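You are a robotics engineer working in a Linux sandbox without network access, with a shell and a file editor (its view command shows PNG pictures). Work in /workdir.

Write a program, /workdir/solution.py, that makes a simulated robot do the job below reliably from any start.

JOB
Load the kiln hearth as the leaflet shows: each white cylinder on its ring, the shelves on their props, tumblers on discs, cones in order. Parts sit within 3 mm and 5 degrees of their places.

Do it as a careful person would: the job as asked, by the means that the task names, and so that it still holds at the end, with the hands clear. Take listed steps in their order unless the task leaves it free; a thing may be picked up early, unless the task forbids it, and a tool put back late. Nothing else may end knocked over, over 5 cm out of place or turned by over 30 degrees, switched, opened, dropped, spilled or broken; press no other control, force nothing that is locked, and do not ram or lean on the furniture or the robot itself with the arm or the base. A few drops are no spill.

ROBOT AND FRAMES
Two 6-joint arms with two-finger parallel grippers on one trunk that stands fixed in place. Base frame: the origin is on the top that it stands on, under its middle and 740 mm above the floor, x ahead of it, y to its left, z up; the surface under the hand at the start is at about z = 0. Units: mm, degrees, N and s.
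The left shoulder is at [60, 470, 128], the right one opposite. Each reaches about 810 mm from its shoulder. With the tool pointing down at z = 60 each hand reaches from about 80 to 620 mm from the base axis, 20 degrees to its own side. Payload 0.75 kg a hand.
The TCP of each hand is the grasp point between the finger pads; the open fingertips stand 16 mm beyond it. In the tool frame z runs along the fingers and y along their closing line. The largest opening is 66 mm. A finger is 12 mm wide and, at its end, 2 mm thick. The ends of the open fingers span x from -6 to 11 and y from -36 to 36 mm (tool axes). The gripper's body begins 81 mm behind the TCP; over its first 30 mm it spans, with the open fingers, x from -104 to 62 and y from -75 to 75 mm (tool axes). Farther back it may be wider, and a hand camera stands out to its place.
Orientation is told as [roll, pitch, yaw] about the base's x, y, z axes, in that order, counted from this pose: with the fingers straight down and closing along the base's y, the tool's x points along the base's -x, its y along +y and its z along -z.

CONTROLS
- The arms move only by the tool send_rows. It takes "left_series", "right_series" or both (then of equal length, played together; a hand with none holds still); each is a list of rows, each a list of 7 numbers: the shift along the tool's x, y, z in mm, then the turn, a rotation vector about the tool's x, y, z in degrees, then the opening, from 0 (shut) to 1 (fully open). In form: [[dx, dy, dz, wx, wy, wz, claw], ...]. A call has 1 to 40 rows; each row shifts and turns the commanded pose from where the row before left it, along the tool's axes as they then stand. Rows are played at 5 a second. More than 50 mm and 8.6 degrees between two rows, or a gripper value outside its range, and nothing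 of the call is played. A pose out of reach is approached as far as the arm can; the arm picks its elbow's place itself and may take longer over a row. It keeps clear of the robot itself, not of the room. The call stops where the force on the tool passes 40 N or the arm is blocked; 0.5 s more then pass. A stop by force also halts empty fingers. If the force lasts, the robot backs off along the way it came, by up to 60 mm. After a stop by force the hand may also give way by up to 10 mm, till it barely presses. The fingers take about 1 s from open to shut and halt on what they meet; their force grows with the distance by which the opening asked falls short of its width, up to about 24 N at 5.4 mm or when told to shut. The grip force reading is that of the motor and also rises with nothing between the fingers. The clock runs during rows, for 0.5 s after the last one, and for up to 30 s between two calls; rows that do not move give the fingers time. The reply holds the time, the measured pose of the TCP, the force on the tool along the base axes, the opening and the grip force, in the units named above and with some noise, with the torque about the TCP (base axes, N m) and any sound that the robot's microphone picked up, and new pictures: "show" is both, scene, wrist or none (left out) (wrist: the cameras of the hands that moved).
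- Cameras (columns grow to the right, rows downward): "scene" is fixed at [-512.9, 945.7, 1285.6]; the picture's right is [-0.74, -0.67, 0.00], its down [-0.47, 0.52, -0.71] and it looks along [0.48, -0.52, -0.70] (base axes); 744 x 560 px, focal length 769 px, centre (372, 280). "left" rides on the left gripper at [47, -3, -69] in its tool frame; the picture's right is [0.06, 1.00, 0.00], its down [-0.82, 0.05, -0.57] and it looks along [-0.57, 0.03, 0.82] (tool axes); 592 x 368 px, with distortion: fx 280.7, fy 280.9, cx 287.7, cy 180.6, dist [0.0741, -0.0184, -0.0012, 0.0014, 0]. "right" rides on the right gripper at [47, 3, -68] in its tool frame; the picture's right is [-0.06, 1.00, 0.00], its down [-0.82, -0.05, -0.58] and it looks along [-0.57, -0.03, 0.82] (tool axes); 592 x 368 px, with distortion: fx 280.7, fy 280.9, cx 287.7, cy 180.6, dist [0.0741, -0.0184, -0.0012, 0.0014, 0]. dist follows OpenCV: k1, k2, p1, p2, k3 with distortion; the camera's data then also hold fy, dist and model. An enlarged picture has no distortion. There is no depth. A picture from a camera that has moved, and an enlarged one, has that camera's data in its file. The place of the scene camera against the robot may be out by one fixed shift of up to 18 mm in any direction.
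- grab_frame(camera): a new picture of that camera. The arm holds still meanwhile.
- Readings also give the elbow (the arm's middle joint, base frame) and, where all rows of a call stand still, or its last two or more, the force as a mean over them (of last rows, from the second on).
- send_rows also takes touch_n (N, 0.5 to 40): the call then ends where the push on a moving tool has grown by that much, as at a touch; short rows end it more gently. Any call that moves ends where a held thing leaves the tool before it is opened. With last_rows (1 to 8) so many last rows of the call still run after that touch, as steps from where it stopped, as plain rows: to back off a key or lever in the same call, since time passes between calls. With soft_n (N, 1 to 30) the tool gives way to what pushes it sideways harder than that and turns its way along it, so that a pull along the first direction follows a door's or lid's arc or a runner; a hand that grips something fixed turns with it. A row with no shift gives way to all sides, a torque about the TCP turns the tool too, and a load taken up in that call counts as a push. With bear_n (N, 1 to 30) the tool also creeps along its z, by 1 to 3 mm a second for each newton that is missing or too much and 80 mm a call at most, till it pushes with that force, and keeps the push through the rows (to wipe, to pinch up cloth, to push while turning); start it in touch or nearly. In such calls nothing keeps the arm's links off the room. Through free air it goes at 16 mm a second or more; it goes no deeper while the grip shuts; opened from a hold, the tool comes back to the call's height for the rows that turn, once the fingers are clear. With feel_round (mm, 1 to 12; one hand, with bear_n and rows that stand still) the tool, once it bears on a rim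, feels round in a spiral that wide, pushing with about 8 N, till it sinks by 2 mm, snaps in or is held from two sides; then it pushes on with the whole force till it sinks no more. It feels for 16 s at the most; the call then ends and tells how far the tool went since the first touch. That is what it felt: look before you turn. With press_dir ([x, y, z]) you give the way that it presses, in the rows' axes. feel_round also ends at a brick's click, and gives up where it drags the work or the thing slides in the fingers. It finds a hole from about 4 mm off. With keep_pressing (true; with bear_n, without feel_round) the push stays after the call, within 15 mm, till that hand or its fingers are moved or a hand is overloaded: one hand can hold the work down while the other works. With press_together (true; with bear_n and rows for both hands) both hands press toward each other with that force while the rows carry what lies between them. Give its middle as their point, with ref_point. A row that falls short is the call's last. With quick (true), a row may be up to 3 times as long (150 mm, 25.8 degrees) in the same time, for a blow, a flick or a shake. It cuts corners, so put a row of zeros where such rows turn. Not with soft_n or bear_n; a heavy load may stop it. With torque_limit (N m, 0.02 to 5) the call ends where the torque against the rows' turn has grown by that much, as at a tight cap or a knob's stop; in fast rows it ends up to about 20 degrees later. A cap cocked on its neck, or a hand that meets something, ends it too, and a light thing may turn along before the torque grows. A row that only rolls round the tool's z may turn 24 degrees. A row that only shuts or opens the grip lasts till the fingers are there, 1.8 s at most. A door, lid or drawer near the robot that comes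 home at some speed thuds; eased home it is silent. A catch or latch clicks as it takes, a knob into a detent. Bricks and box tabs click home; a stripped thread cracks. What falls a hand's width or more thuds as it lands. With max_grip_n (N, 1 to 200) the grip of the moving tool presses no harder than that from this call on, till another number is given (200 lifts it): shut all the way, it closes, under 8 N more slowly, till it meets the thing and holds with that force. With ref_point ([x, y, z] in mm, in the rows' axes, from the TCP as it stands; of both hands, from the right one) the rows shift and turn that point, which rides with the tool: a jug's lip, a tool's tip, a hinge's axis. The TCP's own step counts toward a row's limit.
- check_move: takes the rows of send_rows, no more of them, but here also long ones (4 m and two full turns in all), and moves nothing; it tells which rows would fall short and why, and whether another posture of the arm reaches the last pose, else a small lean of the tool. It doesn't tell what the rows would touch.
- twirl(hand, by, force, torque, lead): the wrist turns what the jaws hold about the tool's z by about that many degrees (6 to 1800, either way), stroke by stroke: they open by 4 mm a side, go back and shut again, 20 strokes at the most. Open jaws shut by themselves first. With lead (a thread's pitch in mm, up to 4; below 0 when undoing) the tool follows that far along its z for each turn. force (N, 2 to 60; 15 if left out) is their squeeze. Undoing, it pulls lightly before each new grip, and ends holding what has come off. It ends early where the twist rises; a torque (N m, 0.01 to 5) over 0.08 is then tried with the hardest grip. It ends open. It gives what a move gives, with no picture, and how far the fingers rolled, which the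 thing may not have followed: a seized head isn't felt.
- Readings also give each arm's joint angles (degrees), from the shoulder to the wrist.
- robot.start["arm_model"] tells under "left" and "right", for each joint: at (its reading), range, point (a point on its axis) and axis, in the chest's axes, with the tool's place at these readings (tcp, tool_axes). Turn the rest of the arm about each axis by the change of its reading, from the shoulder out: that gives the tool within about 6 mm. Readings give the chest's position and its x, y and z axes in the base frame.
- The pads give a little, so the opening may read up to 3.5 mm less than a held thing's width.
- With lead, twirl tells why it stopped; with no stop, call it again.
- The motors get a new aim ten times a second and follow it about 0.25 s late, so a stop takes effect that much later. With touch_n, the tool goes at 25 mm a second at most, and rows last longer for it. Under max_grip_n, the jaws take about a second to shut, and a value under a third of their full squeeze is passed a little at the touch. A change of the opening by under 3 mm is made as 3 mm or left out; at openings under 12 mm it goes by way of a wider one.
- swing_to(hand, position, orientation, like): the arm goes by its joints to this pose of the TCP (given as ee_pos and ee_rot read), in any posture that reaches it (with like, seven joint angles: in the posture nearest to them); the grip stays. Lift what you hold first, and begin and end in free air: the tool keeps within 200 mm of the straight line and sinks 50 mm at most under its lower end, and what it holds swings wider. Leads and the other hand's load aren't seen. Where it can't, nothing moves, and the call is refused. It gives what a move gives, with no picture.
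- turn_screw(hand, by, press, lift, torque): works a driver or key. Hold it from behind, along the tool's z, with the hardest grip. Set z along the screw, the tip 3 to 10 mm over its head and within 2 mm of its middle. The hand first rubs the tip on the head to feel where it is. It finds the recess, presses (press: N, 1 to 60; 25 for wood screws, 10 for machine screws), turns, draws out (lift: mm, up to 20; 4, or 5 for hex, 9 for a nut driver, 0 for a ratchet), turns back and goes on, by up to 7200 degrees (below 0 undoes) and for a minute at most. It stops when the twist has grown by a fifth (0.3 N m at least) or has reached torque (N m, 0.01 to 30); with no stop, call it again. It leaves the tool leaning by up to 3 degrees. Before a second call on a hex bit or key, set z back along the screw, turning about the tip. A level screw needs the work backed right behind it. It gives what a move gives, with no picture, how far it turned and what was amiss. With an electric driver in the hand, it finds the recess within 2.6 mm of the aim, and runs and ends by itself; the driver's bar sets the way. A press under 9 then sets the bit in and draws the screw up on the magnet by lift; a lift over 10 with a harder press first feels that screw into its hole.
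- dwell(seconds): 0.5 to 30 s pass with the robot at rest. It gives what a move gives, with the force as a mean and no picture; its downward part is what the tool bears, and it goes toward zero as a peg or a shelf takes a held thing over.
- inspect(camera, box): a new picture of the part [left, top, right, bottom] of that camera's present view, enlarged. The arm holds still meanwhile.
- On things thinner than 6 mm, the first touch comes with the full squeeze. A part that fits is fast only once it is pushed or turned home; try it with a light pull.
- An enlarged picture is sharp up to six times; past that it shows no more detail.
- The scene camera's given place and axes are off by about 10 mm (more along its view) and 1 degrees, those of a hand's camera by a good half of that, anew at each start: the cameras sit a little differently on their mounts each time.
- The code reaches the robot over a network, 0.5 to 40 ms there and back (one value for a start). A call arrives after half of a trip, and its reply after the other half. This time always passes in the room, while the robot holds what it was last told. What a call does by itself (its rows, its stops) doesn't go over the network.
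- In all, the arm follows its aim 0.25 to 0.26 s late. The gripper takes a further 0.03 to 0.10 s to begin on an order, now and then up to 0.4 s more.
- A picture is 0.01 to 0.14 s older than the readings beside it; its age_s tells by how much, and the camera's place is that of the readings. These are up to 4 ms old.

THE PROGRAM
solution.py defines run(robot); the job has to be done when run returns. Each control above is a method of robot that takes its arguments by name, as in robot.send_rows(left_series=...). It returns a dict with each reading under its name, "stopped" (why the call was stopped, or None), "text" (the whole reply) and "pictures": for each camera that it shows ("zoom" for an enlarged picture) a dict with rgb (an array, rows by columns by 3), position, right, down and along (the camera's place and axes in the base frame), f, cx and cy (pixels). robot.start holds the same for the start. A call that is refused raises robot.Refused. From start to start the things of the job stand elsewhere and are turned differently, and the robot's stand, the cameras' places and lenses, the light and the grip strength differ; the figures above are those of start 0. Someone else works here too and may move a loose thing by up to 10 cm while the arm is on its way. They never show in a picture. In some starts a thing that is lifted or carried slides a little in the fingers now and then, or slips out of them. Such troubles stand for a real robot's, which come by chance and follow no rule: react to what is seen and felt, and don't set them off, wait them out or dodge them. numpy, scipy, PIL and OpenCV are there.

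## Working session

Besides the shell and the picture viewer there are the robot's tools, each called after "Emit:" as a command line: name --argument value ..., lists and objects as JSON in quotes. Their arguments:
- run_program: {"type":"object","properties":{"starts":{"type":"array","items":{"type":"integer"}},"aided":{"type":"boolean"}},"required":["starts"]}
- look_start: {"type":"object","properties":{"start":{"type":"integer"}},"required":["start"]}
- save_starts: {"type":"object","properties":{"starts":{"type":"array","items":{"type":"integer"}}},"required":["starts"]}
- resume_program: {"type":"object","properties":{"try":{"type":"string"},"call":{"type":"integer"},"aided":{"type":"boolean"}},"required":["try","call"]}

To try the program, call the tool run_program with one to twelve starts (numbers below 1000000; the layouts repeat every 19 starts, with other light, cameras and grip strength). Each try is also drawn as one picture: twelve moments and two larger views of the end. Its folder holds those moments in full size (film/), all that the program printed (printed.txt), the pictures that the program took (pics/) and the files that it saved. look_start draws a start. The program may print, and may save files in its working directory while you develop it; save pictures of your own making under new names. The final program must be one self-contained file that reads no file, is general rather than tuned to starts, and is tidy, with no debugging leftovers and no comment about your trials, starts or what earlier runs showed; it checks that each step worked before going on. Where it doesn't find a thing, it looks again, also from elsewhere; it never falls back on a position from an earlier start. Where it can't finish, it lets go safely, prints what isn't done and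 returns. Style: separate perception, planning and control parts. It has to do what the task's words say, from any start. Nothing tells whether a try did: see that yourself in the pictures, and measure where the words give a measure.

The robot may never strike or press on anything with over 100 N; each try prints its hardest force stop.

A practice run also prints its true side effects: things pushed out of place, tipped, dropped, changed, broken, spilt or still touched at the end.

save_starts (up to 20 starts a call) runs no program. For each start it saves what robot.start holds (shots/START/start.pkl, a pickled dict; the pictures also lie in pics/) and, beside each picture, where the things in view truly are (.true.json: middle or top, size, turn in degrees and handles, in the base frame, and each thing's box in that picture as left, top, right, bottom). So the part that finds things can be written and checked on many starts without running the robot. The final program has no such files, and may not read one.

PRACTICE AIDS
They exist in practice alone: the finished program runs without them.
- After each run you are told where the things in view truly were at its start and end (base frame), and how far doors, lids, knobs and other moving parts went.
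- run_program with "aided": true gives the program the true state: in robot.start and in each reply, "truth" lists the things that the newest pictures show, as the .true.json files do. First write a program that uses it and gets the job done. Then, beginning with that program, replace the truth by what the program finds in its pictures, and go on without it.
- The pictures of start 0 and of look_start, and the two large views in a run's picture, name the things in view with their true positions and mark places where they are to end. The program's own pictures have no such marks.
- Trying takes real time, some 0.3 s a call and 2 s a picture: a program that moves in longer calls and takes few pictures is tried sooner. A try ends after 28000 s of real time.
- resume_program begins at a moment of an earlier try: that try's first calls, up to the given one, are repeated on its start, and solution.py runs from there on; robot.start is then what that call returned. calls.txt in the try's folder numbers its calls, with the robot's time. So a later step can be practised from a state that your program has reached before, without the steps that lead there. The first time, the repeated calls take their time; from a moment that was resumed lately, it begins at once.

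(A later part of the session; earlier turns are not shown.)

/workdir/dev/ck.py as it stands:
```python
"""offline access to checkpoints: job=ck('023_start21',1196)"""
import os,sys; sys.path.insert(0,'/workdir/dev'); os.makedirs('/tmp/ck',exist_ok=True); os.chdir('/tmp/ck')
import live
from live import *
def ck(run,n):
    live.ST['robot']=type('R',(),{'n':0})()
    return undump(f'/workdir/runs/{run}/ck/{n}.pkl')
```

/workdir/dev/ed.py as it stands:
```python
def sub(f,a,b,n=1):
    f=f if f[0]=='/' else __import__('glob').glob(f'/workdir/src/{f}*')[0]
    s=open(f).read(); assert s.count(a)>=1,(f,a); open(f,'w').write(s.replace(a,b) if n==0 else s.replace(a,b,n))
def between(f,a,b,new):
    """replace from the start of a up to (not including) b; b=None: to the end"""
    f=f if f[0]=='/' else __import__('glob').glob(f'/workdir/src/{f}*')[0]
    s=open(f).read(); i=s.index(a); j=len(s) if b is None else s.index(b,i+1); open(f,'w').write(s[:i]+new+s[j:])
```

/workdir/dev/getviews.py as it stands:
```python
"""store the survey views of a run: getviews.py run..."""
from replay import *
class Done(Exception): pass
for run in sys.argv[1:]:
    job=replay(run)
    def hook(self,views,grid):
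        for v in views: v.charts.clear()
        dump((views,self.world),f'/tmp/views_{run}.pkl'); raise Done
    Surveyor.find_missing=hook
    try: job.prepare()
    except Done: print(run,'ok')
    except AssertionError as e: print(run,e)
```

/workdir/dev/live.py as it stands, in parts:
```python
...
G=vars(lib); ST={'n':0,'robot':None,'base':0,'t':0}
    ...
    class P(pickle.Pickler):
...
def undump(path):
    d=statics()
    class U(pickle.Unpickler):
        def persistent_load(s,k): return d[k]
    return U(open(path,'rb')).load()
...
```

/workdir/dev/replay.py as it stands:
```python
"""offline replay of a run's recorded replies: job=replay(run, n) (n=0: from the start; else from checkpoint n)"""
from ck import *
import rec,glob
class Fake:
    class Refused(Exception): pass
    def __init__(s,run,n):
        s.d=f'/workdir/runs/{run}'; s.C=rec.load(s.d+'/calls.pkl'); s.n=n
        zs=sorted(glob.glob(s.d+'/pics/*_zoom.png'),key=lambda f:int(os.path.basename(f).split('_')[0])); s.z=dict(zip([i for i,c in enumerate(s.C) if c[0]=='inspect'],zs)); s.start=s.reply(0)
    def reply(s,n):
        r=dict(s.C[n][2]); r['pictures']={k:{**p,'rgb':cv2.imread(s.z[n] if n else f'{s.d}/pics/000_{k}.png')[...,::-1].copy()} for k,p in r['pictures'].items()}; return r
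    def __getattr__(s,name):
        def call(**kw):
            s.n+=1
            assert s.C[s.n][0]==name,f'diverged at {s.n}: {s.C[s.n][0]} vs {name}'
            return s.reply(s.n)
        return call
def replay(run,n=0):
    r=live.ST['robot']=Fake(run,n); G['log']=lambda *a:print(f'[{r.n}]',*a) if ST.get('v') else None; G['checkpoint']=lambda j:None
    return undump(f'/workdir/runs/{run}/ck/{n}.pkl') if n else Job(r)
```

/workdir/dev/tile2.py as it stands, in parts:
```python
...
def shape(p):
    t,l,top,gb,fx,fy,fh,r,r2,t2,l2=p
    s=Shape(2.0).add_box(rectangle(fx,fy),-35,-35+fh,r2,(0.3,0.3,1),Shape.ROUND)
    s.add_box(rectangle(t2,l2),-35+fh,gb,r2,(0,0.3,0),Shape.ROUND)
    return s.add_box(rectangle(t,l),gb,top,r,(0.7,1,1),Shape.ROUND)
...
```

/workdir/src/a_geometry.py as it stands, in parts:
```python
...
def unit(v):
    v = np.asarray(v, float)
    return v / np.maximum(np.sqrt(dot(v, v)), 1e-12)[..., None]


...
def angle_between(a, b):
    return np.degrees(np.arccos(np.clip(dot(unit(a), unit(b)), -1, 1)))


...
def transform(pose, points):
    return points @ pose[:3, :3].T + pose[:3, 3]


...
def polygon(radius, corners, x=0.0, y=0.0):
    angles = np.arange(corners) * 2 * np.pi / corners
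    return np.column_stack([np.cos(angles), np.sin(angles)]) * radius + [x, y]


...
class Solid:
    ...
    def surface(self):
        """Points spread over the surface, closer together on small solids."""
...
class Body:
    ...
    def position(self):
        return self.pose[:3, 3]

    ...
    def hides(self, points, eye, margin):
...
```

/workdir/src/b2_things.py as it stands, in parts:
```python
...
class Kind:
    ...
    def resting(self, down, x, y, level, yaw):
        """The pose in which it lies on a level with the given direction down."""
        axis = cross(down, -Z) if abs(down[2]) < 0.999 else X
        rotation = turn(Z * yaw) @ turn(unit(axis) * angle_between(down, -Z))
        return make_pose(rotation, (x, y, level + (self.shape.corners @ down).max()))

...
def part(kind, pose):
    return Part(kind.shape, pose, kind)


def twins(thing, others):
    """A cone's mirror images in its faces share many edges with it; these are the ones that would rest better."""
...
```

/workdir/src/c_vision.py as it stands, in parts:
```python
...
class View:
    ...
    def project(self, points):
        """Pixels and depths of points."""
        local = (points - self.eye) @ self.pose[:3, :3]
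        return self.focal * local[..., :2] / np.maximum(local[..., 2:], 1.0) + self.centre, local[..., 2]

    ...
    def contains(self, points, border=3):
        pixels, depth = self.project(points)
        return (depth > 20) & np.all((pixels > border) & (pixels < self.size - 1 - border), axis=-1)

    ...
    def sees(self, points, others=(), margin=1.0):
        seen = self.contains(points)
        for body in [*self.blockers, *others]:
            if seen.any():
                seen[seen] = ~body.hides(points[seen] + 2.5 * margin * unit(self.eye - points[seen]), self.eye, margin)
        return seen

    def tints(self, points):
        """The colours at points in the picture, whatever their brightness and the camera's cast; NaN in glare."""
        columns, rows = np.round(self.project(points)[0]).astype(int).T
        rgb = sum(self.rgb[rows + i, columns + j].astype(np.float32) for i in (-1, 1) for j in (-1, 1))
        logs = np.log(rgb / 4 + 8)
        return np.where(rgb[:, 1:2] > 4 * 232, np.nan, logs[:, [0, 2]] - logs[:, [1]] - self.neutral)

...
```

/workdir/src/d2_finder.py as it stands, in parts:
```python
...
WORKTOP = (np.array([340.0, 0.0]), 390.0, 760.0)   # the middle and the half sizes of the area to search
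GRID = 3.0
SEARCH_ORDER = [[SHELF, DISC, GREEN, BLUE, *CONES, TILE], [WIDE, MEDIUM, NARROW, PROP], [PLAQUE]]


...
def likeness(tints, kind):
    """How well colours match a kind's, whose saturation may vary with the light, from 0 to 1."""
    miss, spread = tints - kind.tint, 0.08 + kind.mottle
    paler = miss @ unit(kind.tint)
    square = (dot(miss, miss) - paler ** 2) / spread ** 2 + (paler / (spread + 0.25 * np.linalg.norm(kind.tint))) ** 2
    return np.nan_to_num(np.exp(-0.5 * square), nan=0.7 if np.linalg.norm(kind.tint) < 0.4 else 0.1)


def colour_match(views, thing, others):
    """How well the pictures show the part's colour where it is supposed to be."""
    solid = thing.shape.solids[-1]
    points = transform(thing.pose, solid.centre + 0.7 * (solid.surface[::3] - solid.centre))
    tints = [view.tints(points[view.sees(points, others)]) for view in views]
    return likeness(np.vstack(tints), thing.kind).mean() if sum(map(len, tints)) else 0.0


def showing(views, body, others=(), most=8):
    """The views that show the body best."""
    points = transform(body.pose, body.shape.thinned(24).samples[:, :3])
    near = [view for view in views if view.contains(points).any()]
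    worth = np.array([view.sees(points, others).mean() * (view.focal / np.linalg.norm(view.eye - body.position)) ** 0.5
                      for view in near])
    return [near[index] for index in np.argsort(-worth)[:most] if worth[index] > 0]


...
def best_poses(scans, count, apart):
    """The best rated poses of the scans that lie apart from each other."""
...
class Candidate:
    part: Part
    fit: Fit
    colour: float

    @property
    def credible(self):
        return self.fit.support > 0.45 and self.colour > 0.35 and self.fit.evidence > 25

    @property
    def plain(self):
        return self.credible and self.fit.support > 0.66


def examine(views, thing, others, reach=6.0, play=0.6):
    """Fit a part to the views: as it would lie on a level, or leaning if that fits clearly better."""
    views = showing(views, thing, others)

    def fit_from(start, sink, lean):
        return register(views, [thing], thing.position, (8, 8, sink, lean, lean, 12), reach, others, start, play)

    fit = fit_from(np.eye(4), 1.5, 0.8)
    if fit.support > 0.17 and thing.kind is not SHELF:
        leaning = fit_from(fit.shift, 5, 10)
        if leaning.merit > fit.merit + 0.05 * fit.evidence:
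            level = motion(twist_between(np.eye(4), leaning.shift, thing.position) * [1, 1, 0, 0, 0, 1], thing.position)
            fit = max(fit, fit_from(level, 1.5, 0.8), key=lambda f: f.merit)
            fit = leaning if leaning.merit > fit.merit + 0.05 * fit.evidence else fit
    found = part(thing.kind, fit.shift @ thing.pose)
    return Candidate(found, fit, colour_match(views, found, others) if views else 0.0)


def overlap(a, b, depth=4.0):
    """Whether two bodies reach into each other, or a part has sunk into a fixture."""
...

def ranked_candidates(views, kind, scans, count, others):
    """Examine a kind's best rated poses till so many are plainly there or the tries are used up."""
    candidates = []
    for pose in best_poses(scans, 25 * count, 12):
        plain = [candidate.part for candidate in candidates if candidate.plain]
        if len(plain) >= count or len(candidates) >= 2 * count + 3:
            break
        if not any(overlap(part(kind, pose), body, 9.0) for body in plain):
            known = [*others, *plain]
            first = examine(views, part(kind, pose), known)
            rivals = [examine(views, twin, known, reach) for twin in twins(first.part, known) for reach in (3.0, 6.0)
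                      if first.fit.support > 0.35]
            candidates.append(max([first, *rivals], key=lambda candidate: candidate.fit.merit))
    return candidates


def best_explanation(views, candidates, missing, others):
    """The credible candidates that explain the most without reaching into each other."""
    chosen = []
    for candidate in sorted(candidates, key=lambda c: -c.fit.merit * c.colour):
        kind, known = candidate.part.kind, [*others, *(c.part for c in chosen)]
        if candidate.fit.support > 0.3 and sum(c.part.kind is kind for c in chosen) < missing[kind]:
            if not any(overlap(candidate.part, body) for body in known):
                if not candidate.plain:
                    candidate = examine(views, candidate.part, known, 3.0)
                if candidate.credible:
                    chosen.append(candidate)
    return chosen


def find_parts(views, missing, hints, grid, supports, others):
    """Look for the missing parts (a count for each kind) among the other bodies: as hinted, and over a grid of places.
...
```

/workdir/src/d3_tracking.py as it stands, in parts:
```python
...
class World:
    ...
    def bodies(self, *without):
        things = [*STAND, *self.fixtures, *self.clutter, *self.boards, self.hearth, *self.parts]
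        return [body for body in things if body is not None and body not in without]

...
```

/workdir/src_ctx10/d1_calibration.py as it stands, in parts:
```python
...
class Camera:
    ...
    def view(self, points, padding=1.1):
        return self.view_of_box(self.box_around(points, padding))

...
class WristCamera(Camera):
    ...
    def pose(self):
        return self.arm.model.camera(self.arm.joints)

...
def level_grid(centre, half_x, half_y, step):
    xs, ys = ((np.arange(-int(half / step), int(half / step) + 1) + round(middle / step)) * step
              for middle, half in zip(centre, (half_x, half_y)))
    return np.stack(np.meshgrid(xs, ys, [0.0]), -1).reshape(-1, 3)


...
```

```bash
cd /workdir; grep -h "found .* cone" runs/03*/log.txt | awk '{print $(NF-2), $NF, $3, $(NF-4)}' | sort -k2 -n | awk '{printf "%s/%s/%s/%s  ",$1,$2,substr($3,1,2),$4} END{print ""}' | cut -c1-3500; sed -n 1,125p src/c_vision.py
```

```text
0.73/0.36/ye/35  0.54/0.42/ye/26  0.65/0.42/pu/5  0.66/0.48/ye/27  0.69/0.49/ye/27  0.52/0.50/ye/9  0.58/0.52/ye/23  0.67/0.52/ye/47  0.70/0.61/pi/0  0.86/0.63/pu/0  0.46/0.65/ye/85  0.46/0.65/ye/85  0.80/0.66/pu/0  0.72/0.68/pu/0  0.71/0.70/pi/0  0.77/0.73/ye/0  0.81/0.73/pi/0  0.84/0.73/ye/0  0.80/0.74/pi/0  0.87/0.76/pu/0  0.73/0.78/pi/0  0.73/0.80/ye/1  0.74/0.80/pi/0  0.72/0.82/pi/0  0.71/0.83/pi/0  0.87/0.83/pu/0  0.70/0.86/ye/1  0.81/0.86/pi/0  0.77/0.87/pi/0  0.80/0.87/pu/0  0.81/0.87/pi/0  0.84/0.87/pu/0  0.84/0.87/pu/0  0.85/0.87/pu/0  0.67/0.88/pu/93  0.84/0.88/pi/0  0.87/0.88/ye/93  0.67/0.89/pu/93  0.68/0.89/pi/0  0.73/0.89/ye/40  0.77/0.89/ye/1  0.82/0.89/pi/0  0.88/0.90/pi/0  0.77/0.91/ye/0  0.78/0.91/pi/0  0.83/0.91/pu/0  0.83/0.91/ye/38  0.85/0.91/ye/38  0.85/0.91/ye/39  0.86/0.91/pi/84  0.77/0.92/ye/38  0.78/0.92/pu/0  0.80/0.92/pu/0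  0.82/0.92/pi/0  0.87/0.92/ye/0  0.89/0.92/pi/0  0.72/0.93/ye/38  0.80/0.93/pi/0  0.80/0.93/ye/0  0.85/0.93/ye/0  0.62/0.94/pu/93  0.67/0.94/ye/0  0.73/0.94/pu/0  0.73/0.94/ye/93  0.75/0.94/ye/37  0.76/0.94/pi/92  0.77/0.94/pu/0  0.81/0.94/pu/1  0.85/0.94/pu/93  0.67/0.95/pi/6  0.70/0.95/pu/1  0.70/0.95/ye/93  0.74/0.95/pi/93  0.77/0.95/pi/92  0.77/0.95/pi/92  0.79/0.95/pi/92  0.84/0.95/pu/0  0.87/0.95/pu/0  0.80/0.96/pi/92  0.88/0.96/ye/0  0.91/0.96/ye/1  0.85/0.97/pi/0  0.85/0.97/ye/0  0.78/0.98/ye/0  


# ======================================================================================================
# Perception: pictures and the fitting of models to their edges
# ======================================================================================================

FAINT_EDGE = 0.022     # change of colour per pixel, as a share of the brightness, at which an edge begins to count
TENSOR_UNIT = np.float32(2e-6)
EDGE_ERROR = 0.9       # pixels; generous, since the errors of neighbouring samples are alike


def camera_pose(picture):
    left, _, right = np.linalg.svd(np.column_stack([picture["right"], picture["down"], picture["along"]]))
    return make_pose(left @ right, picture["position"])


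def sample(image, pixels):
    """The image's values at rows of pixels."""
    return cv2.remap(image, pixels.astype(np.float32), None, cv2.INTER_LINEAR, borderMode=cv2.BORDER_CONSTANT)


class View:
    """An undistorted picture with its camera's pose and the robot's own bodies that may block it."""

    def __init__(self, picture, pose, blockers=(), neutral=(0.0, 0.0)):
        self.rgb = np.asarray(picture["rgb"], np.uint8)
        self.focal = float(picture["f"])
        self.centre = np.array([picture["cx"], picture["cy"]]) - 0.5
        self.size = np.array(self.rgb.shape[1::-1])
        self.pose = pose
        self.blockers = list(blockers)
        self.neutral = np.array(neutral)
        colour = cv2.GaussianBlur(self.rgb.astype(np.float32), (0, 0), 0.8)
        self.grey = cv2.cvtColor(colour, cv2.COLOR_RGB2GRAY).astype(np.uint8)
        level = 8 * (cv2.blur(self.grey.astype(np.float32), (7, 7)) + 40)[..., None]
        dx, dy = (cv2.Sobel(colour, cv2.CV_32F, *order) / level for order in ((1, 0), (0, 1)))
        tensor = cv2.GaussianBlur(np.dstack([dot(dx, dx), dot(dx, dy), dot(dy, dy)]), (0, 0), 0.8)
        largest = np.maximum(np.maximum(tensor[..., :1], tensor[..., 2:]) / TENSOR_UNIT / 32000, 1)
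        self.tensor = np.round(tensor / TENSOR_UNIT / largest).astype(np.int16)
        self.blanked = np.zeros_like(self.grey)
        self.charts = {}

    @property
    def eye(self):
        return self.pose[:3, 3]

    def move(self, pose):
        """Correct a hand camera's pose; the fingers go along."""
        shift, self.pose = pose @ inverse(self.pose), pose
        self.blockers = [Body(body.shape, shift @ body.pose) for body in self.blockers]

    @cached_property
    def clear(self):
        """A coarse map of the picture: 1 where the robot does not block it."""
        columns, rows = (np.linspace(0, size, size // 6, endpoint=False) + 3 for size in self.size)
        pixels = np.stack(np.meshgrid(columns, rows), -1)
        ground = self.on_level(pixels.reshape(-1, 2), 0.0)
        blocked = np.any([body.hides(ground, self.eye, 1.5) for body in self.blockers] + [ground[:, 0] > 1e4], axis=0)
        return (~blocked).reshape(pixels.shape[:2]).astype(np.float32)

    def project(self, points):
        """Pixels and depths of points."""
        local = (points - self.eye) @ self.pose[:3, :3]
        return self.focal * local[..., :2] / np.maximum(local[..., 2:], 1.0) + self.centre, local[..., 2]

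    def rays(self, pixels):
        flat = (np.asarray(pixels, float) - self.centre) / self.focal
        return np.concatenate([flat, np.ones_like(flat[..., :1])], -1) @ self.pose[:3, :3].T

    def on_level(self, pixels, z):
        rays = self.rays(pixels)
        return self.eye + rays * ((z - self.eye[2]) / np.minimum(rays[..., 2:], -1e-3))

    def contains(self, points, border=3):
        pixels, depth = self.project(points)
        return (depth > 20) & np.all((pixels > border) & (pixels < self.size - 1 - border), axis=-1)

    def open_to(self, points, others):
        """Like sees, but quick and rough for many points near the table."""
        seen = self.contains(points)
        cells = (self.project(points[seen])[0] / self.size * self.clear.shape[::-1]).astype(int)
        seen[seen] = self.clear[cells[:, 1], cells[:, 0]] > 0
        for body in others:
            seen[seen] = ~body.hides(points[seen], self.eye, 0.0)
        return seen

    def sees(self, points, others=(), margin=1.0):
        seen = self.contains(points)
        for body in [*self.blockers, *others]:
            if seen.any():
                seen[seen] = ~body.hides(points[seen] + 2.5 * margin * unit(self.eye - points[seen]), self.eye, margin)
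        return seen

    def tints(self, points):
        """The colours at points in the picture, whatever their brightness and the camera's cast; NaN in glare."""
        columns, rows = np.round(self.project(points)[0]).astype(int).T
        rgb = sum(self.rgb[rows + i, columns + j].astype(np.float32) for i in (-1, 1) for j in (-1, 1))
        logs = np.log(rgb / 4 + 8)
        return np.where(rgb[:, 1:2] > 4 * 232, np.nan, logs[:, [0, 2]] - logs[:, [1]] - self.neutral)

    def edge_normals(self, points, tangents):
        """Pixels of edge points, the edges' normals in the picture, and the pixels moved per mm of shift."""
        pixels, depth = self.project(points)
        step = unit(self.project(points + 0.1 * tangents)[0] - pixels)
        normals = step[..., ::-1] * [1, -1]
        inward = -dot(normals, pixels - self.centre)[..., None] / self.focal
        gain = np.concatenate([normals, inward], -1) * (self.focal / np.maximum(depth, 1.0))[..., None]
        return pixels, normals, gain @ self.pose[:3, :3].T

    def edge_strength(self, pixels, normals):
        """How strongly the colour changes along the normals (and not across them) at rows of pixels."""
        nx, ny = normals[:, :1], normals[:, 1:]
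        xx, xy, yy = np.moveaxis(sample(self.tensor, pixels) * TENSOR_UNIT, -1, 0)
        across = nx * nx * xx + 2 * nx * ny * xy + ny * ny * yy
        return np.sqrt(np.maximum(4 * across - 3 * (xx + yy), 0))


@dataclass
class Edges:
    """Edge samples in the base frame."""
    points: np.ndarray
    tangents: np.ndarray
    bright: np.ndarray
    splits: np.ndarray
    weights: np.ndarray
```

```bash
cd /workdir; timeout 500 python dev/getviews.py 034_start124 034_start113 034_start96 034_start107 034_start100; ls /tmp/views_*; cat dev/q7.py | head -40
```

```text
034_start124 ok
034_start113 ok
034_start96 ok
034_start107 ok
034_start100 ok
/tmp/views_033_start105.pkl
/tmp/views_033_start86.pkl
/tmp/views_034_start100.pkl
/tmp/views_034_start107.pkl
/tmp/views_034_start113.pkl
/tmp/views_034_start124.pkl
/tmp/views_034_start96.pkl
from ck import *
rng=np.random.default_rng(int(sys.argv[1])); res=[]
job=ck('033_start94',811); w=job.world; pl=job.planner
t=[p for p in w.parts if p.kind is PINK][0]; rel=Relief(w.bodies(t)); slot=job.open_slots[0]; t0=time.time()
while time.time()-t0<240:
    x,y,yaw=rng.uniform([150,-500,0],[520,250,360]); z=float(rel.height(np.array([x,y,0.])))
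    if z>20: continue
    P=PINK.resting(PINK.rests[1],x,y,z,yaw); S=transform(P,t.shape.solids[0].surface)
    if (rel.height(S)>z+0.5).any() or (rel.height(S)>z-0.5).mean()<0.7: continue
    t.pose=P; out=[]; ok=False
    for k in range(5):
        tr=pl.next_transfer(slot)
        if not tr: break
        out.append(f'{"S" if tr.grasp.forces==GENTLE else ""}{tr.arm.hand[0]}{tr.cost:.0f}'+('' if tr.thing is t else '[o]'))
        if tr.thing is not t: ok=True; break
        tr.thing.pose=tr.goal
        if tr.final or tr.grasp.forces==FIRM: ok=True; break
    res.append(ok)
    if not ok: print(f'({x:.0f},{y:.0f},{z:.0f}) axis {P[:2,2]}',out,'hearth %.0f'%w.hearth.distance(S).min(),'step',[round(float(b.shape.solids[-1].distance(transform(inverse(b.pose),S)).min())) for b in w.boards],flush=True)
print(len(res),np.mean(res))
```

```bash
cd /workdir; grep -n "def hides" -A22 src/a_geometry.py; grep -n "def polygon" -A6 src/a_geometry.py; cat > dev/w1.py <<'EOF'
from ck import *
def halo(view, thing):
    points = transform(thing.pose, thing.shape.solids[-1].surface[::6])
    points = (points[:, None] + polygon(9, 4) @ view.pose[:3, :2].T).reshape(-1, 3)
    points = points[view.contains(points)]
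    return points[~thing.hides(2 * points - view.eye, view.eye, 3)] if len(points) else points
for run in sys.argv[1:]:
    views,w=undump(f'/tmp/views_{run}.pkl')
    known=w.bodies(); t=time.time()
    found=find_parts(views,w.missing,[],level_grid(*WORKTOP,GRID),w.supports,known)
    print(run,len(found),f'{time.time()-t:.0f}s')
    out=[]
    for c in found:
        o=known+[d.part for d in found if d is not c]
        vs=showing(views,c.part,o)
        l=likeness(np.vstack([v.tints(halo(v,c.part)) for v in vs]),c.part.kind)
        out.append(f'{c.part.kind.name[:8]} {c.fit.support:.2f}/{c.colour:.2f}/{l.mean():.2f}')
    print(' | '.join(out))
EOF
timeout 550 python dev/w1.py 034_start124 034_start113 034_start96 034_start107 034_start100
```

```text
313:    def hides(self, points, eye, margin):
314-        centre, radius = self.shape.bounds
315-        centre, middle = transform(self.pose, centre), points.mean(0) if len(points) else eye
316-        sight = middle - eye
317-        nearest = eye + sight * np.clip((centre - eye) @ sight / (sight @ sight + 1), 0, 1)
318-        if np.linalg.norm(centre - nearest) > radius + np.abs(points - middle).max(initial=0) * 1.8 + 2 * abs(margin):
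319-            return np.zeros(len(points), bool)
320-        local = inverse(self.pose)
321-        points, eye = transform(local, points), transform(local, eye)
322-        return np.any([solid.blocks(points, eye, margin) for solid in self.shape.solids], axis=0)
323-
324-    def distance(self, points):
325-        points = transform(inverse(self.pose), points)
326-        return np.min([solid.distance(points) for solid in self.shape.solids], axis=0)
112:def polygon(radius, corners, x=0.0, y=0.0):
113-    angles = np.arange(corners) * 2 * np.pi / corners
114-    return np.column_stack([np.cos(angles), np.sin(angles)]) * radius + [x, y]
115-
116-
117-def at_height(outline, z):
118-    return np.column_stack([outline, np.full(len(outline), float(z))])
034_start124 18 19s
shelf 0.87/0.77/0.61 | shelf 0.80/0.78/0.60 | disc 0.81/0.99/0.04 | tile 0.81/0.90/0.04 | blue tum 0.85/0.77/0.00 | purple c 0.77/0.94/0.05 | green tu 0.85/0.72/0.03 | pink con 0.81/0.87/0.02 | disc 0.77/0.99/0.03 | wide cyl 0.86/0.92/0.92 | medium c 0.87/0.88/0.83 | narrow c 0.88/0.86/0.02 | prop 0.82/0.89/0.08 | prop 0.70/0.81/0.58 | prop 0.78/0.89/0.22 | prop 0.77/0.66/0.09 | plaque 0.85/0.94/0.32 | yellow c 0.69/0.49/0.35
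034_start113 18 21s
shelf 0.84/0.78/0.52 | blue tum 0.88/0.87/0.00 | shelf 0.75/0.81/0.49 | yellow c 0.88/0.96/0.02 | green tu 0.87/0.77/0.06 | disc 0.81/0.94/0.04 | pink con 0.80/0.93/0.02 | disc 0.80/0.90/0.02 | tile 0.72/0.48/0.06 | narrow c 0.90/0.87/0.70 | prop 0.82/0.86/0.53 | prop 0.78/0.94/0.14 | prop 0.71/0.85/0.87 | prop 0.76/0.95/0.20 | medium c 0.84/0.71/0.36 | wide cyl 0.84/0.74/0.51 | plaque 0.80/0.99/0.88 | purple c 0.65/0.42/0.01
034_start96 18 20s
shelf 0.81/0.75/0.55 | shelf 0.81/0.78/0.56 | blue tum 0.83/0.90/0.00 | tile 0.77/0.98/0.02 | green tu 0.83/0.79/0.00 | purple c 0.87/0.95/0.01 | disc 0.77/0.98/0.03 | disc 0.79/0.99/0.03 | pink con 0.88/0.90/0.07 | prop 0.82/0.95/0.67 | prop 0.80/0.93/0.95 | wide cyl 0.87/0.94/0.06 | prop 0.80/0.94/0.09 | medium c 0.92/0.94/0.88 | prop 0.81/0.94/0.10 | narrow c 0.94/0.90/0.90 | plaque 0.88/0.99/0.01 | yellow c 0.73/0.94/0.02
034_start107 18 21s
shelf 0.83/0.74/0.53 | shelf 0.89/0.75/0.54 | blue tum 0.87/0.90/0.00 | tile 0.75/0.96/0.05 | disc 0.84/0.97/0.08 | green tu 0.82/0.83/0.14 | disc 0.85/0.95/0.05 | pink con 0.73/0.78/0.02 | purple c 0.87/0.83/0.05 | prop 0.83/0.94/0.95 | prop 0.82/0.93/0.67 | wide cyl 0.88/0.95/0.90 | narrow c 0.87/0.93/0.17 | medium c 0.89/0.95/0.05 | prop 0.78/0.95/0.18 | prop 0.83/0.97/0.08 | plaque 0.81/0.99/0.53 | yellow c 0.87/0.88/0.03
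034_start100 18 27s
shelf 0.88/0.79/0.55 | blue tum 0.89/0.77/0.00 | tile 0.79/0.89/0.03 | shelf 0.78/0.79/0.56 | disc 0.77/0.99/0.07 | green tu 0.79/0.90/0.23 | pink con 0.81/0.73/0.00 | disc 0.77/1.00/0.09 | wide cyl 0.85/0.85/0.25 | prop 0.77/0.88/0.86 | prop 0.83/0.91/0.08 | medium c 0.86/0.95/0.81 | prop 0.72/0.86/0.62 | yellow c 0.77/0.73/0.04 | plaque 0.82/0.98/0.90 | purple c 0.67/0.89/0.05 | narrow c 0.84/0.73/0.82 | prop 0.84/0.87/0.17
```

```bash
cd /workdir/dev; cp -r ../src ../src_ctx11; python - <<'EOF'
from ed import *
sub('b2','''    @cached_property
    def symmetries(self):''','''    @property
    def vivid(self):
        """Whether its colour sets it apart from the table and the boards."""
        return np.linalg.norm(self.tint) > 0.4

    @cached_property
    def symmetries(self):''')
sub('d2','nan=0.7 if np.linalg.norm(kind.tint) < 0.4 else 0.1)','nan=0.1 if kind.vivid else 0.7)')
between('d2','def colour_match(','def showing(','''def colour_match(views, thing, others):
    """How well the pictures show the part's colour where it is supposed to be, and, if it is vivid, round about."""
    solid = thing.shape.solids[-1]
    points = transform(thing.pose, solid.centre + 0.7 * (solid.surface[::3] - solid.centre))
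    within, round_about = [], []
    for view in views:
        within += list(likeness(view.tints(points[view.sees(points, others)]), thing.kind))
        if thing.kind.vivid:
            halo = (points[::2, None] + polygon(12, 4) @ view.pose[:3, :2].T).reshape(-1, 3)
            halo = halo[view.contains(halo) & ~thing.hides(2 * halo - view.eye, view.eye, 3.0)]
            round_about += list(likeness(view.tints(halo), thing.kind))
    return np.mean(within or 0.0), np.mean(round_about or 0.0)


''')
sub('d2','''    colour: float

''','''    likeness: float   # of the colour within its outline
    blending: float   # the same round about it: high among the folds of a cloth of its colour

    @property
    def colour(self):
        return self.likeness - self.blending

''')
sub('d2','colour_match(views, found, others) if views else 0.0)','*colour_match(views, found, others))')
EOF
cat > w2.py <<'EOF'
from ck import *
run=sys.argv[1]; kind=G[sys.argv[2]]
views,w=undump(f'/tmp/views_{run}.pkl')
old=G['examine']
def ex(v,t,*a,**k):
    c=old(v,t,*a,**k)
    if t.kind is kind: print(t.position.round(),round(angle_between(t.pose[:3,2],Z)),'->',c.part.position.round(),round(angle_between(c.part.pose[:3,2],Z)),f'{c.fit.support:.2f} {c.fit.evidence:.0f} {c.likeness:.2f} {c.blending:.2f}')
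    return c
G['examine']=ex
t=time.time()
found=find_parts(views,w.missing,[],level_grid(*WORKTOP,GRID),w.supports,w.bodies())
print(len(found),time.time()-t,[(c.part.position,c.fit.support,c.colour) for c in found if c.part.kind is kind])
EOF
python w2.py 034_start124 YELLOW; python w2.py 033_start105 YELLOW;  python w2.py 034_start113 PURPLE
```

```text
[381. 642.  30.] 0 -> [379. 638.  30.] 5 0.49 47 0.34 0.66
[378. 594.  30.] 0 -> [374. 585.  30.] 0 0.40 80 0.39 0.40
[345. 615.  30.] 0 -> [346. 622.  30.] 0 0.40 70 0.53 0.26
[348. 630.  30.] 0 -> [347. 628.  30.] 6 0.42 55 0.54 0.31
[351. 642.  30.] 0 -> [353. 637.  33.] 5 0.45 48 0.46 0.39
[346. 622.  30.] 0 -> [346. 622.  30.] 0 0.37 52 0.52 0.27
[347. 628.  30.] 6 -> [348. 626.  28.] 18 0.56 84 0.57 0.29
[353. 637.  33.] 5 -> [353. 637.  33.] 5 0.44 47 0.47 0.38
[374. 585.  30.] 0 -> [374. 585.  29.] 1 0.36 61 0.39 0.32
[379. 638.  30.] 5 -> [379. 638.  30.] 5 0.51 49 0.34 0.62
[390. 624.   4.] 93 -> [387. 612.   5.] 112 0.43 87 0.33 0.63
[381. 561.   4.] 93 -> [379. 561.   6.] 93 0.45 166 0.62 0.31
[381. -51.   4.] 93 -> [374. -53.  13.] 67 0.51 190 0.76 0.03
[351. 642.   4.] 93 -> [348. 638.   5.] 89 0.35 53 0.37 0.33
[387. 612.   4.] 93 -> [383. 610.   7.] 98 0.42 96 0.33 0.56
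[374. -53.  13.] 67 -> [370. -55.  19.] 55 0.56 198 0.85 0.03
[366. -54.  29.] 25 -> [368. -57.  18.] 37 0.65 244 0.91 0.09
[364. -61.  21.] 41 -> [363. -63.  23.] 37 0.49 260 0.94 0.05
[364. -61.  21.] 41 -> [361. -61.  25.] 41 0.52 258 0.87 0.05
[297. 603.  29.] 25 -> [299. 601.  29.] 26 0.49 130 0.34 0.49
[366. -42.  29.] 25 -> [368. -33.  30.] 26 0.42 102 0.48 0.15
[361. -35.  27.] 20 -> [361. -35.  28.] 20 0.31 67 0.11 0.20
[361. -35.  27.] 20 -> [361. -35.  28.] 20 0.32 66 0.12 0.21
[366. 558.  29.] 25 -> [364. 562.  30.] 27 0.41 104 0.41 0.27
[333. 621.  29.] 25 -> [335. 622.  30.] 25 0.47 113 0.26 0.49
[368. -57.  18.] 37 -> [369. -57.  17.] 37 0.64 233 0.91 0.09
[366. -60.  21.] 55 -> [366. -58.  25.] 41 0.73 333 0.93 0.04
18 22.482016801834106 [(array([365.59, -58.04,  25.1 ]), np.float64(0.7281772686474025), np.float64(0.8972019425058417))]
[354. 639.  30.] 0 -> [353. 640.  30.] 1 0.32 52 0.45 0.32
[348. 618.  30.] 0 -> [349. 627.  33.] 9 0.43 84 0.50 0.32
[350. 620.  32.] 3 -> [350. 620.  33.] 3 0.33 84 0.47 0.33
[350. 620.  32.] 3 -> [351. 622.  34.] 12 0.39 91 0.47 0.28
[336. 582.  30.] 0 -> [335. 576.  31.] 1 0.37 93 0.59 0.41
[381. 597.  30.] 0 -> [381. 590.  30.] 0 0.37 77 0.36 0.61
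[381. 636.  30.] 0 -> [381. 634.  30.] 1 0.49 51 0.31 0.58
[349. 627.  33.] 9 -> [350. 626.  34.] 9 0.41 71 0.50 0.31
[335. 576.  31.] 1 -> [335. 576.  31.] 1 0.34 71 0.59 0.40
[353. 640.  30.] 1 -> [351. 629.  30.] 2 0.37 61 0.46 0.32
[381. 590.  30.] 0 -> [380. 590.  29.] 1 0.41 79 0.38 0.61
[381. 634.  30.] 1 -> [381. 634.  30.] 1 0.48 44 0.33 0.57
[411. 564.   4.] 93 -> [415. 565.   5.] 100 0.33 122 0.30 0.07
[366. 678.   4.] 93 -> [366. 677.   7.] 95 0.33 47 0.43 0.58
[360. 636.   4.] 93 -> [360. 635.   9.] 98 0.31 64 0.44 0.39
[351. 645.   4.] 93 -> [349. 633.  15.] 88 0.38 79 0.37 0.35
[384. -51.   4.] 93 -> [381. -52.   4.] 93 0.38 110 0.53 0.05
[366. 677.   7.] 95 -> [366. 676.   7.] 95 0.32 47 0.43 0.58
[349. 633.  15.] 88 -> [347. 626.  23.] 82 0.44 80 0.35 0.31
[360. 635.   9.] 98 -> [360. 634.   9.] 98 0.30 65 0.45 0.39
[415. 565.   5.] 100 -> [416. 565.   4.] 100 0.34 121 0.28 0.07
[366. -48.  29.] 25 -> [366. -54.  22.] 37 0.75 255 0.94 0.08
[363. -59.  26.] 43 -> [363. -59.  27.] 43 0.54 295 0.90 0.04
[363. -59.  26.] 43 -> [365. -57.  25.] 41 0.70 332 0.93 0.03
18 20.789928913116455 [(array([365.19, -57.33,  25.07]), np.float64(0.6997393978793545), np.float64(0.8912224438805547))]
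[ 315. -204.   39.] 0 -> [ 318. -208.   38.] 4 0.63 418 0.42 0.01
[ 321. -216.   39.] 0 -> [ 318. -209.   39.] 4 0.61 325 0.40 0.00
[ 315. -192.   39.] 0 -> [ 319. -202.   39.] 0 0.86 364 0.35 0.01
[ 327. -228.   39.] 0 -> [ 318. -209.   38.] 3 0.64 294 0.47 0.01
[ 315. -174.   39.] 0 -> [ 315. -180.   37.] 1 0.23 98 0.12 0.08
[ 318. -208.   38.] 4 -> [ 318. -208.   38.] 5 0.65 421 0.41 0.01
[ 318. -208.   38.] 5 -> [ 318. -208.   38.] 5 0.65 407 0.42 0.00
[ 318. -208.   38.] 5 -> [ 318. -208.   38.] 5 0.65 407 0.41 0.01
[ 318. -174.   13.] 93 -> [ 317. -176.   18.] 89 0.34 142 0.18 0.09
[  75. -222.    4.] 93 -> [  73. -246.    6.] 93 0.54 117 0.00 0.02
[ 321. -189.   13.] 93 -> [ 322. -184.   13.] 93 0.30 55 0.14 0.02
[ 312. -144.   13.] 93 -> [ 312. -136.    1.] 84 0.95 36 0.00 0.05
[ 312. -135.    4.] 93 -> [ 304. -137.    2.] 93 0.58 28 0.00 0.05
[ 318. -208.   38.] 5 -> [ 318. -208.   38.] 5 0.65 407 0.42 0.01
[ 318. -195.   38.] 25 -> [ 319. -202.   39.] 0 0.88 344 0.34 0.01
[ 321. -210.   38.] 25 -> [ 319. -202.   39.] 1 0.90 331 0.33 0.01
[ 324. -222.   38.] 25 -> [ 319. -202.   39.] 1 0.87 314 0.36 0.01
[ 318. -208.   38.] 5 -> [ 318. -208.   38.] 5 0.65 407 0.42 0.01
[ 324. -216.   30.] 55 -> [ 320. -213.   28.] 51 0.45 194 0.30 0.03
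[ 321. -208.   33.] 57 -> [ 323. -210.   33.] 57 0.45 175 0.33 0.01
[ 321. -208.   33.] 57 -> [ 324. -213.   31.] 57 0.47 182 0.32 0.01
[ 372. -630.   21.] 55 -> [ 349. -629.   21.] 56 0.07 33 0.05 0.04
[ 216. -630.   21.] 55 -> [ 194. -627.   21.] 55 0.17 37 0.05 0.04
[ 198. -630.   21.] 55 -> [ 175. -624.   21.] 55 0.13 19 0.06 0.05
[ 318. -204.   30.] 55 -> [ 320. -206.   31.] 55 0.13 70 0.34 0.02
[ 318. -208.   38.] 5 -> [ 318. -208.   38.] 5 0.65 407 0.42 0.01
18 23.686214208602905 [(array([ 318.01, -208.33,   38.37]), np.float64(0.6501598698881588), np.float64(0.41004551236873227))]
```

```bash
cd /workdir/dev; grep -n "found purple" ../runs/034_start113/log.txt; cat > w3.py <<'EOF'
from ck import *
views,w=undump('/tmp/views_034_start113.pkl')
c=examine(views,part(PURPLE,PURPLE.resting(-Z,319,-202,9,0)),w.bodies())
best=max([examine(views,part(PURPLE,PURPLE.resting(-Z,319,y,9,yaw)),w.bodies()) for yaw in range(0,120,30) for y in (-202,-208)],key=lambda c:c.fit.merit)
t=best.part; print(t.position,best.fit.support,best.likeness)
s=t.shape.solids[-1]; P=transform(t.pose,s.centre+0.7*(s.surface[::3]-s.centre)); ims=[]
for v in showing(views,t,w.bodies()):
    T=v.tints(P[v.sees(P,w.bodies())]); print(v.eye.round(),len(T),np.nanmedian(T,0).round(2),likeness(T,PURPLE).mean().round(2),v.neutral)
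    u=v.project(t.position)[0]; k=130/(50*v.focal/np.linalg.norm(v.eye-t.position))
    ims.append(cv2.warpAffine(v.rgb[:,:,::-1],np.array([[k,0,130-k*u[0]],[0,k,130-k*u[1]]]),(260,260)))
cv2.imwrite('/workdir/pics/m.png',np.hstack(ims))
EOF
python w3.py
```

```text
22:[119]   found purple cone [ 318.01 -208.33   38.37] tilt 5 sup 0.65 col 0.42
23:[216]   found purple cone [ 318.33 -201.28   38.96] tilt 0 sup 0.80 col 0.66
722:[1141]   found purple cone [ 351.22 -188.84   38.99] tilt 0 sup 0.85 col 0.87
[ 318.55 -201.58   38.56] 0.8637130250120478 0.31357888500854203
[ 312. -358.  330.] 31 [0.33 0.38] 0.2 [ 0.09 -0.16]
[ 349. -500.  365.] 31 [0.34 0.36] 0.1 [ 0.09 -0.16]
[ 311. -437.  327.] 28 [0.34 0.39] 0.17 [ 0.09 -0.16]
[-595. 1772. 1362.] 31 [0.26 0.37] 0.48 [ 0.11 -0.17]
[-595. 1772. 1362.] 31 [0.28 0.36] 0.47 [ 0.11 -0.17]
[-595. 1772. 1362.] 18 [0.28 0.37] 0.39 [ 0.11 -0.17]
[-595. 1772. 1362.] 2 [0.23 0.47] 0.93 [ 0.11 -0.17]
[-595. 1772. 1362.] 2 [0.22 0.47] 0.93 [ 0.11 -0.17]
```

View /workdir/pics/m.png

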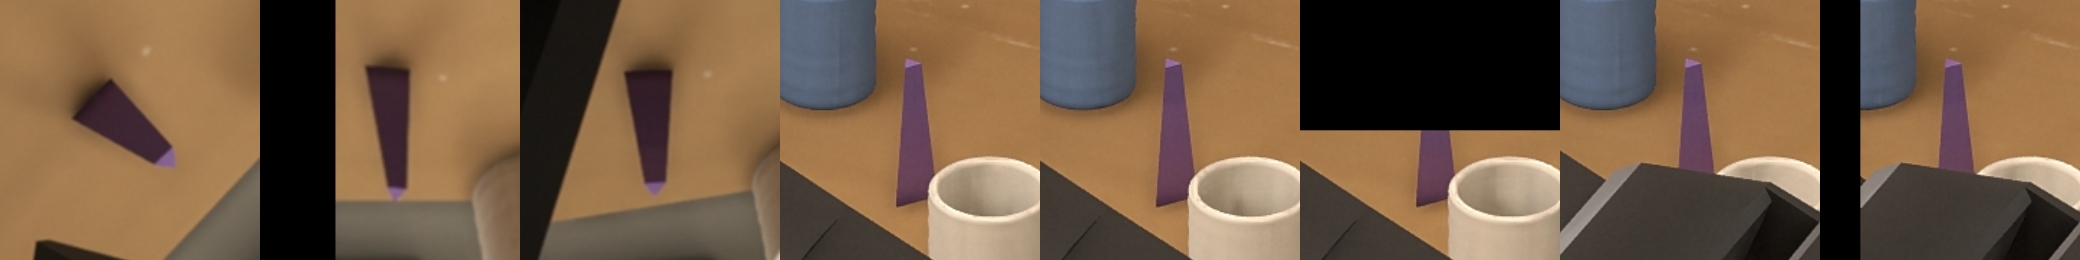

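```bash
cd /workdir/dev; python - <<'EOF'
from ed import *
sub('d2','''    """How well colours match a kind's, whose saturation may vary with the light, from 0 to 1."""
    miss, spread = tints - kind.tint, 0.08 + kind.mottle
''','''    """How well colours match a kind's, from 0 to 1; the light may make it paler, and the shade warmer."""
    miss, spread = tints - kind.tint, 0.08 + kind.mottle
    miss = miss - np.clip(miss @ WARM, 0, 0.1 * kind.vivid)[:, None] * WARM
''')
sub('d2','''GRID = 3.0
''','''GRID = 3.0
WARM = unit([1.0, -1.0])   # how the light from the boards tints what lies in the shade
''')
between('d2','def ranked_candidates(','def best_explanation(','''def blends_in(views, thing, others):
    within, round_about = colour_match(showing(views, thing, others), thing, others)
    return round_about > max(0.2, 0.45 * within)


def ranked_candidates(views, kind, scans, count, others):
    """Examine a kind's best rated poses till so many are plainly there or the tries are used up."""
    candidates = []
    for pose in best_poses(scans, 100, 12):
        plain = [candidate.part for candidate in candidates if candidate.plain]
        if len(plain) >= count or len(candidates) >= 2 * count + 3:
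            break
        guess, known = part(kind, pose), [*others, *plain]
        if not any(overlap(guess, body, 9.0) for body in plain) and not blends_in(views, guess, known):
            first = examine(views, guess, known)
            rivals = [examine(views, twin, known, reach) for twin in twins(first.part, known) for reach in (3.0, 6.0)
                      if first.fit.support > 0.35]
            candidates.append(max([first, *rivals], key=lambda candidate: candidate.fit.merit))
    return candidates


''')
EOF
cat > w1.py <<'EOF'
from ck import *
for run in sys.argv[1:]:
    views,w=undump(f'/tmp/views_{run}.pkl')
    known=w.bodies(); t=time.time()
    found=find_parts(views,w.missing,[],level_grid(*WORKTOP,GRID),w.supports,known)
    print(run,len(found),'plain',sum(c.plain for c in found),f'{time.time()-t:.0f}s',' | '.join(f'{c.part.kind.name[:6]} {c.fit.support:.2f}/{c.likeness:.2f}/{c.blending:.2f}' for c in found if c.part.kind.vivid))
EOF
python w2.py 034_start124 YELLOW; timeout 500 python w1.py 033_start105 033_start86 034_start113 034_start96 034_start107 034_start100
```

```text
[408. 597.  30.] 0 -> [413. 601.  23.] 13 0.26 64 0.27 0.08
[264. 636.  30.] 0 -> [262. 649.  27.] 3 0.23 44 0.19 0.14
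[399. 543.  30.] 0 -> [405. 550.  22.] 9 0.28 123 0.51 0.07
[366. -39.  30.] 0 -> [366. -37.  30.] 0 0.15 32 0.45 0.10
[429. 639.  30.] 0 -> [429. 635.  30.] 0 0.11 25 0.37 0.06
[381. -51.   4.] 93 -> [374. -53.  13.] 67 0.51 190 0.76 0.03
[402. 291.  13.] 93 -> [399. 291.  13.] 88 0.33 26 0.00 0.05
[357. -42.  50.] 93 -> [359. -42.  50.] 94 0.44 181 0.16 0.07
[375. -63.   4.] 93 -> [374. -53.  13.] 58 0.53 177 0.72 0.03
[495. 312.  13.] 93 -> [499. 315.  12.] 93 0.84 123 0.05 0.04
[374. -53.  13.] 67 -> [370. -55.  19.] 55 0.56 198 0.85 0.03
[366. -54.  29.] 25 -> [368. -57.  18.] 37 0.65 244 0.91 0.09
[364. -61.  21.] 41 -> [363. -63.  23.] 37 0.49 260 0.94 0.05
[364. -61.  21.] 41 -> [361. -61.  25.] 41 0.52 258 0.87 0.05
[366. -42.  29.] 25 -> [368. -33.  30.] 26 0.42 102 0.48 0.15
[361. -35.  27.] 20 -> [361. -35.  28.] 20 0.31 67 0.11 0.20
[361. -35.  27.] 20 -> [361. -35.  28.] 20 0.32 66 0.12 0.21
[363. -66.  29.] 25 -> [366. -58.  25.] 41 0.75 323 0.93 0.04
18 25.92395567893982 [(array([365.59, -58.03,  25.1 ]), np.float64(0.7460951309292346), np.float64(0.8974295310795326))]
033_start105 18 plain 18 22s tile 0.79/0.97/0.03 | blue t 0.89/0.82/0.00 | disc 0.82/0.97/0.03 | purple 0.78/0.92/0.04 | pink c 0.84/0.97/0.02 | disc 0.80/0.98/0.03 | yellow 0.70/0.95/0.03
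033_start86 18 plain 17 30s blue t 0.87/0.78/0.00 | tile 0.77/0.95/0.05 | disc 0.72/0.99/0.03 | purple 0.74/0.94/0.04 | pink c 0.80/0.93/0.02 | disc 0.76/0.99/0.03 | yellow 0.72/0.90/0.03
034_start113 18 plain 18 21s blue t 0.88/0.91/0.00 | yellow 0.88/0.95/0.02 | pink c 0.80/0.96/0.02 | disc 0.81/0.94/0.03 | purple 0.86/0.84/0.00 | disc 0.80/0.90/0.02 | tile 0.72/0.79/0.06
034_start96 18 plain 18 20s blue t 0.83/0.90/0.00 | tile 0.77/0.99/0.02 | purple 0.87/0.97/0.01 | disc 0.77/0.98/0.03 | disc 0.79/0.99/0.03 | pink c 0.88/0.90/0.07 | yellow 0.73/0.94/0.02
034_start107 18 plain 18 22s blue t 0.87/0.91/0.00 | tile 0.75/0.97/0.06 | disc 0.84/0.97/0.08 | pink c 0.73/0.86/0.02 | disc 0.85/0.95/0.04 | purple 0.87/0.83/0.03 | yellow 0.87/0.88/0.02
034_start100 18 plain 18 29s blue t 0.89/0.80/0.01 | tile 0.79/0.97/0.03 | pink c 0.81/0.95/0.00 | disc 0.77/0.99/0.07 | disc 0.77/1.00/0.09 | yellow 0.77/0.89/0.05 | purple 0.67/0.88/0.03
```

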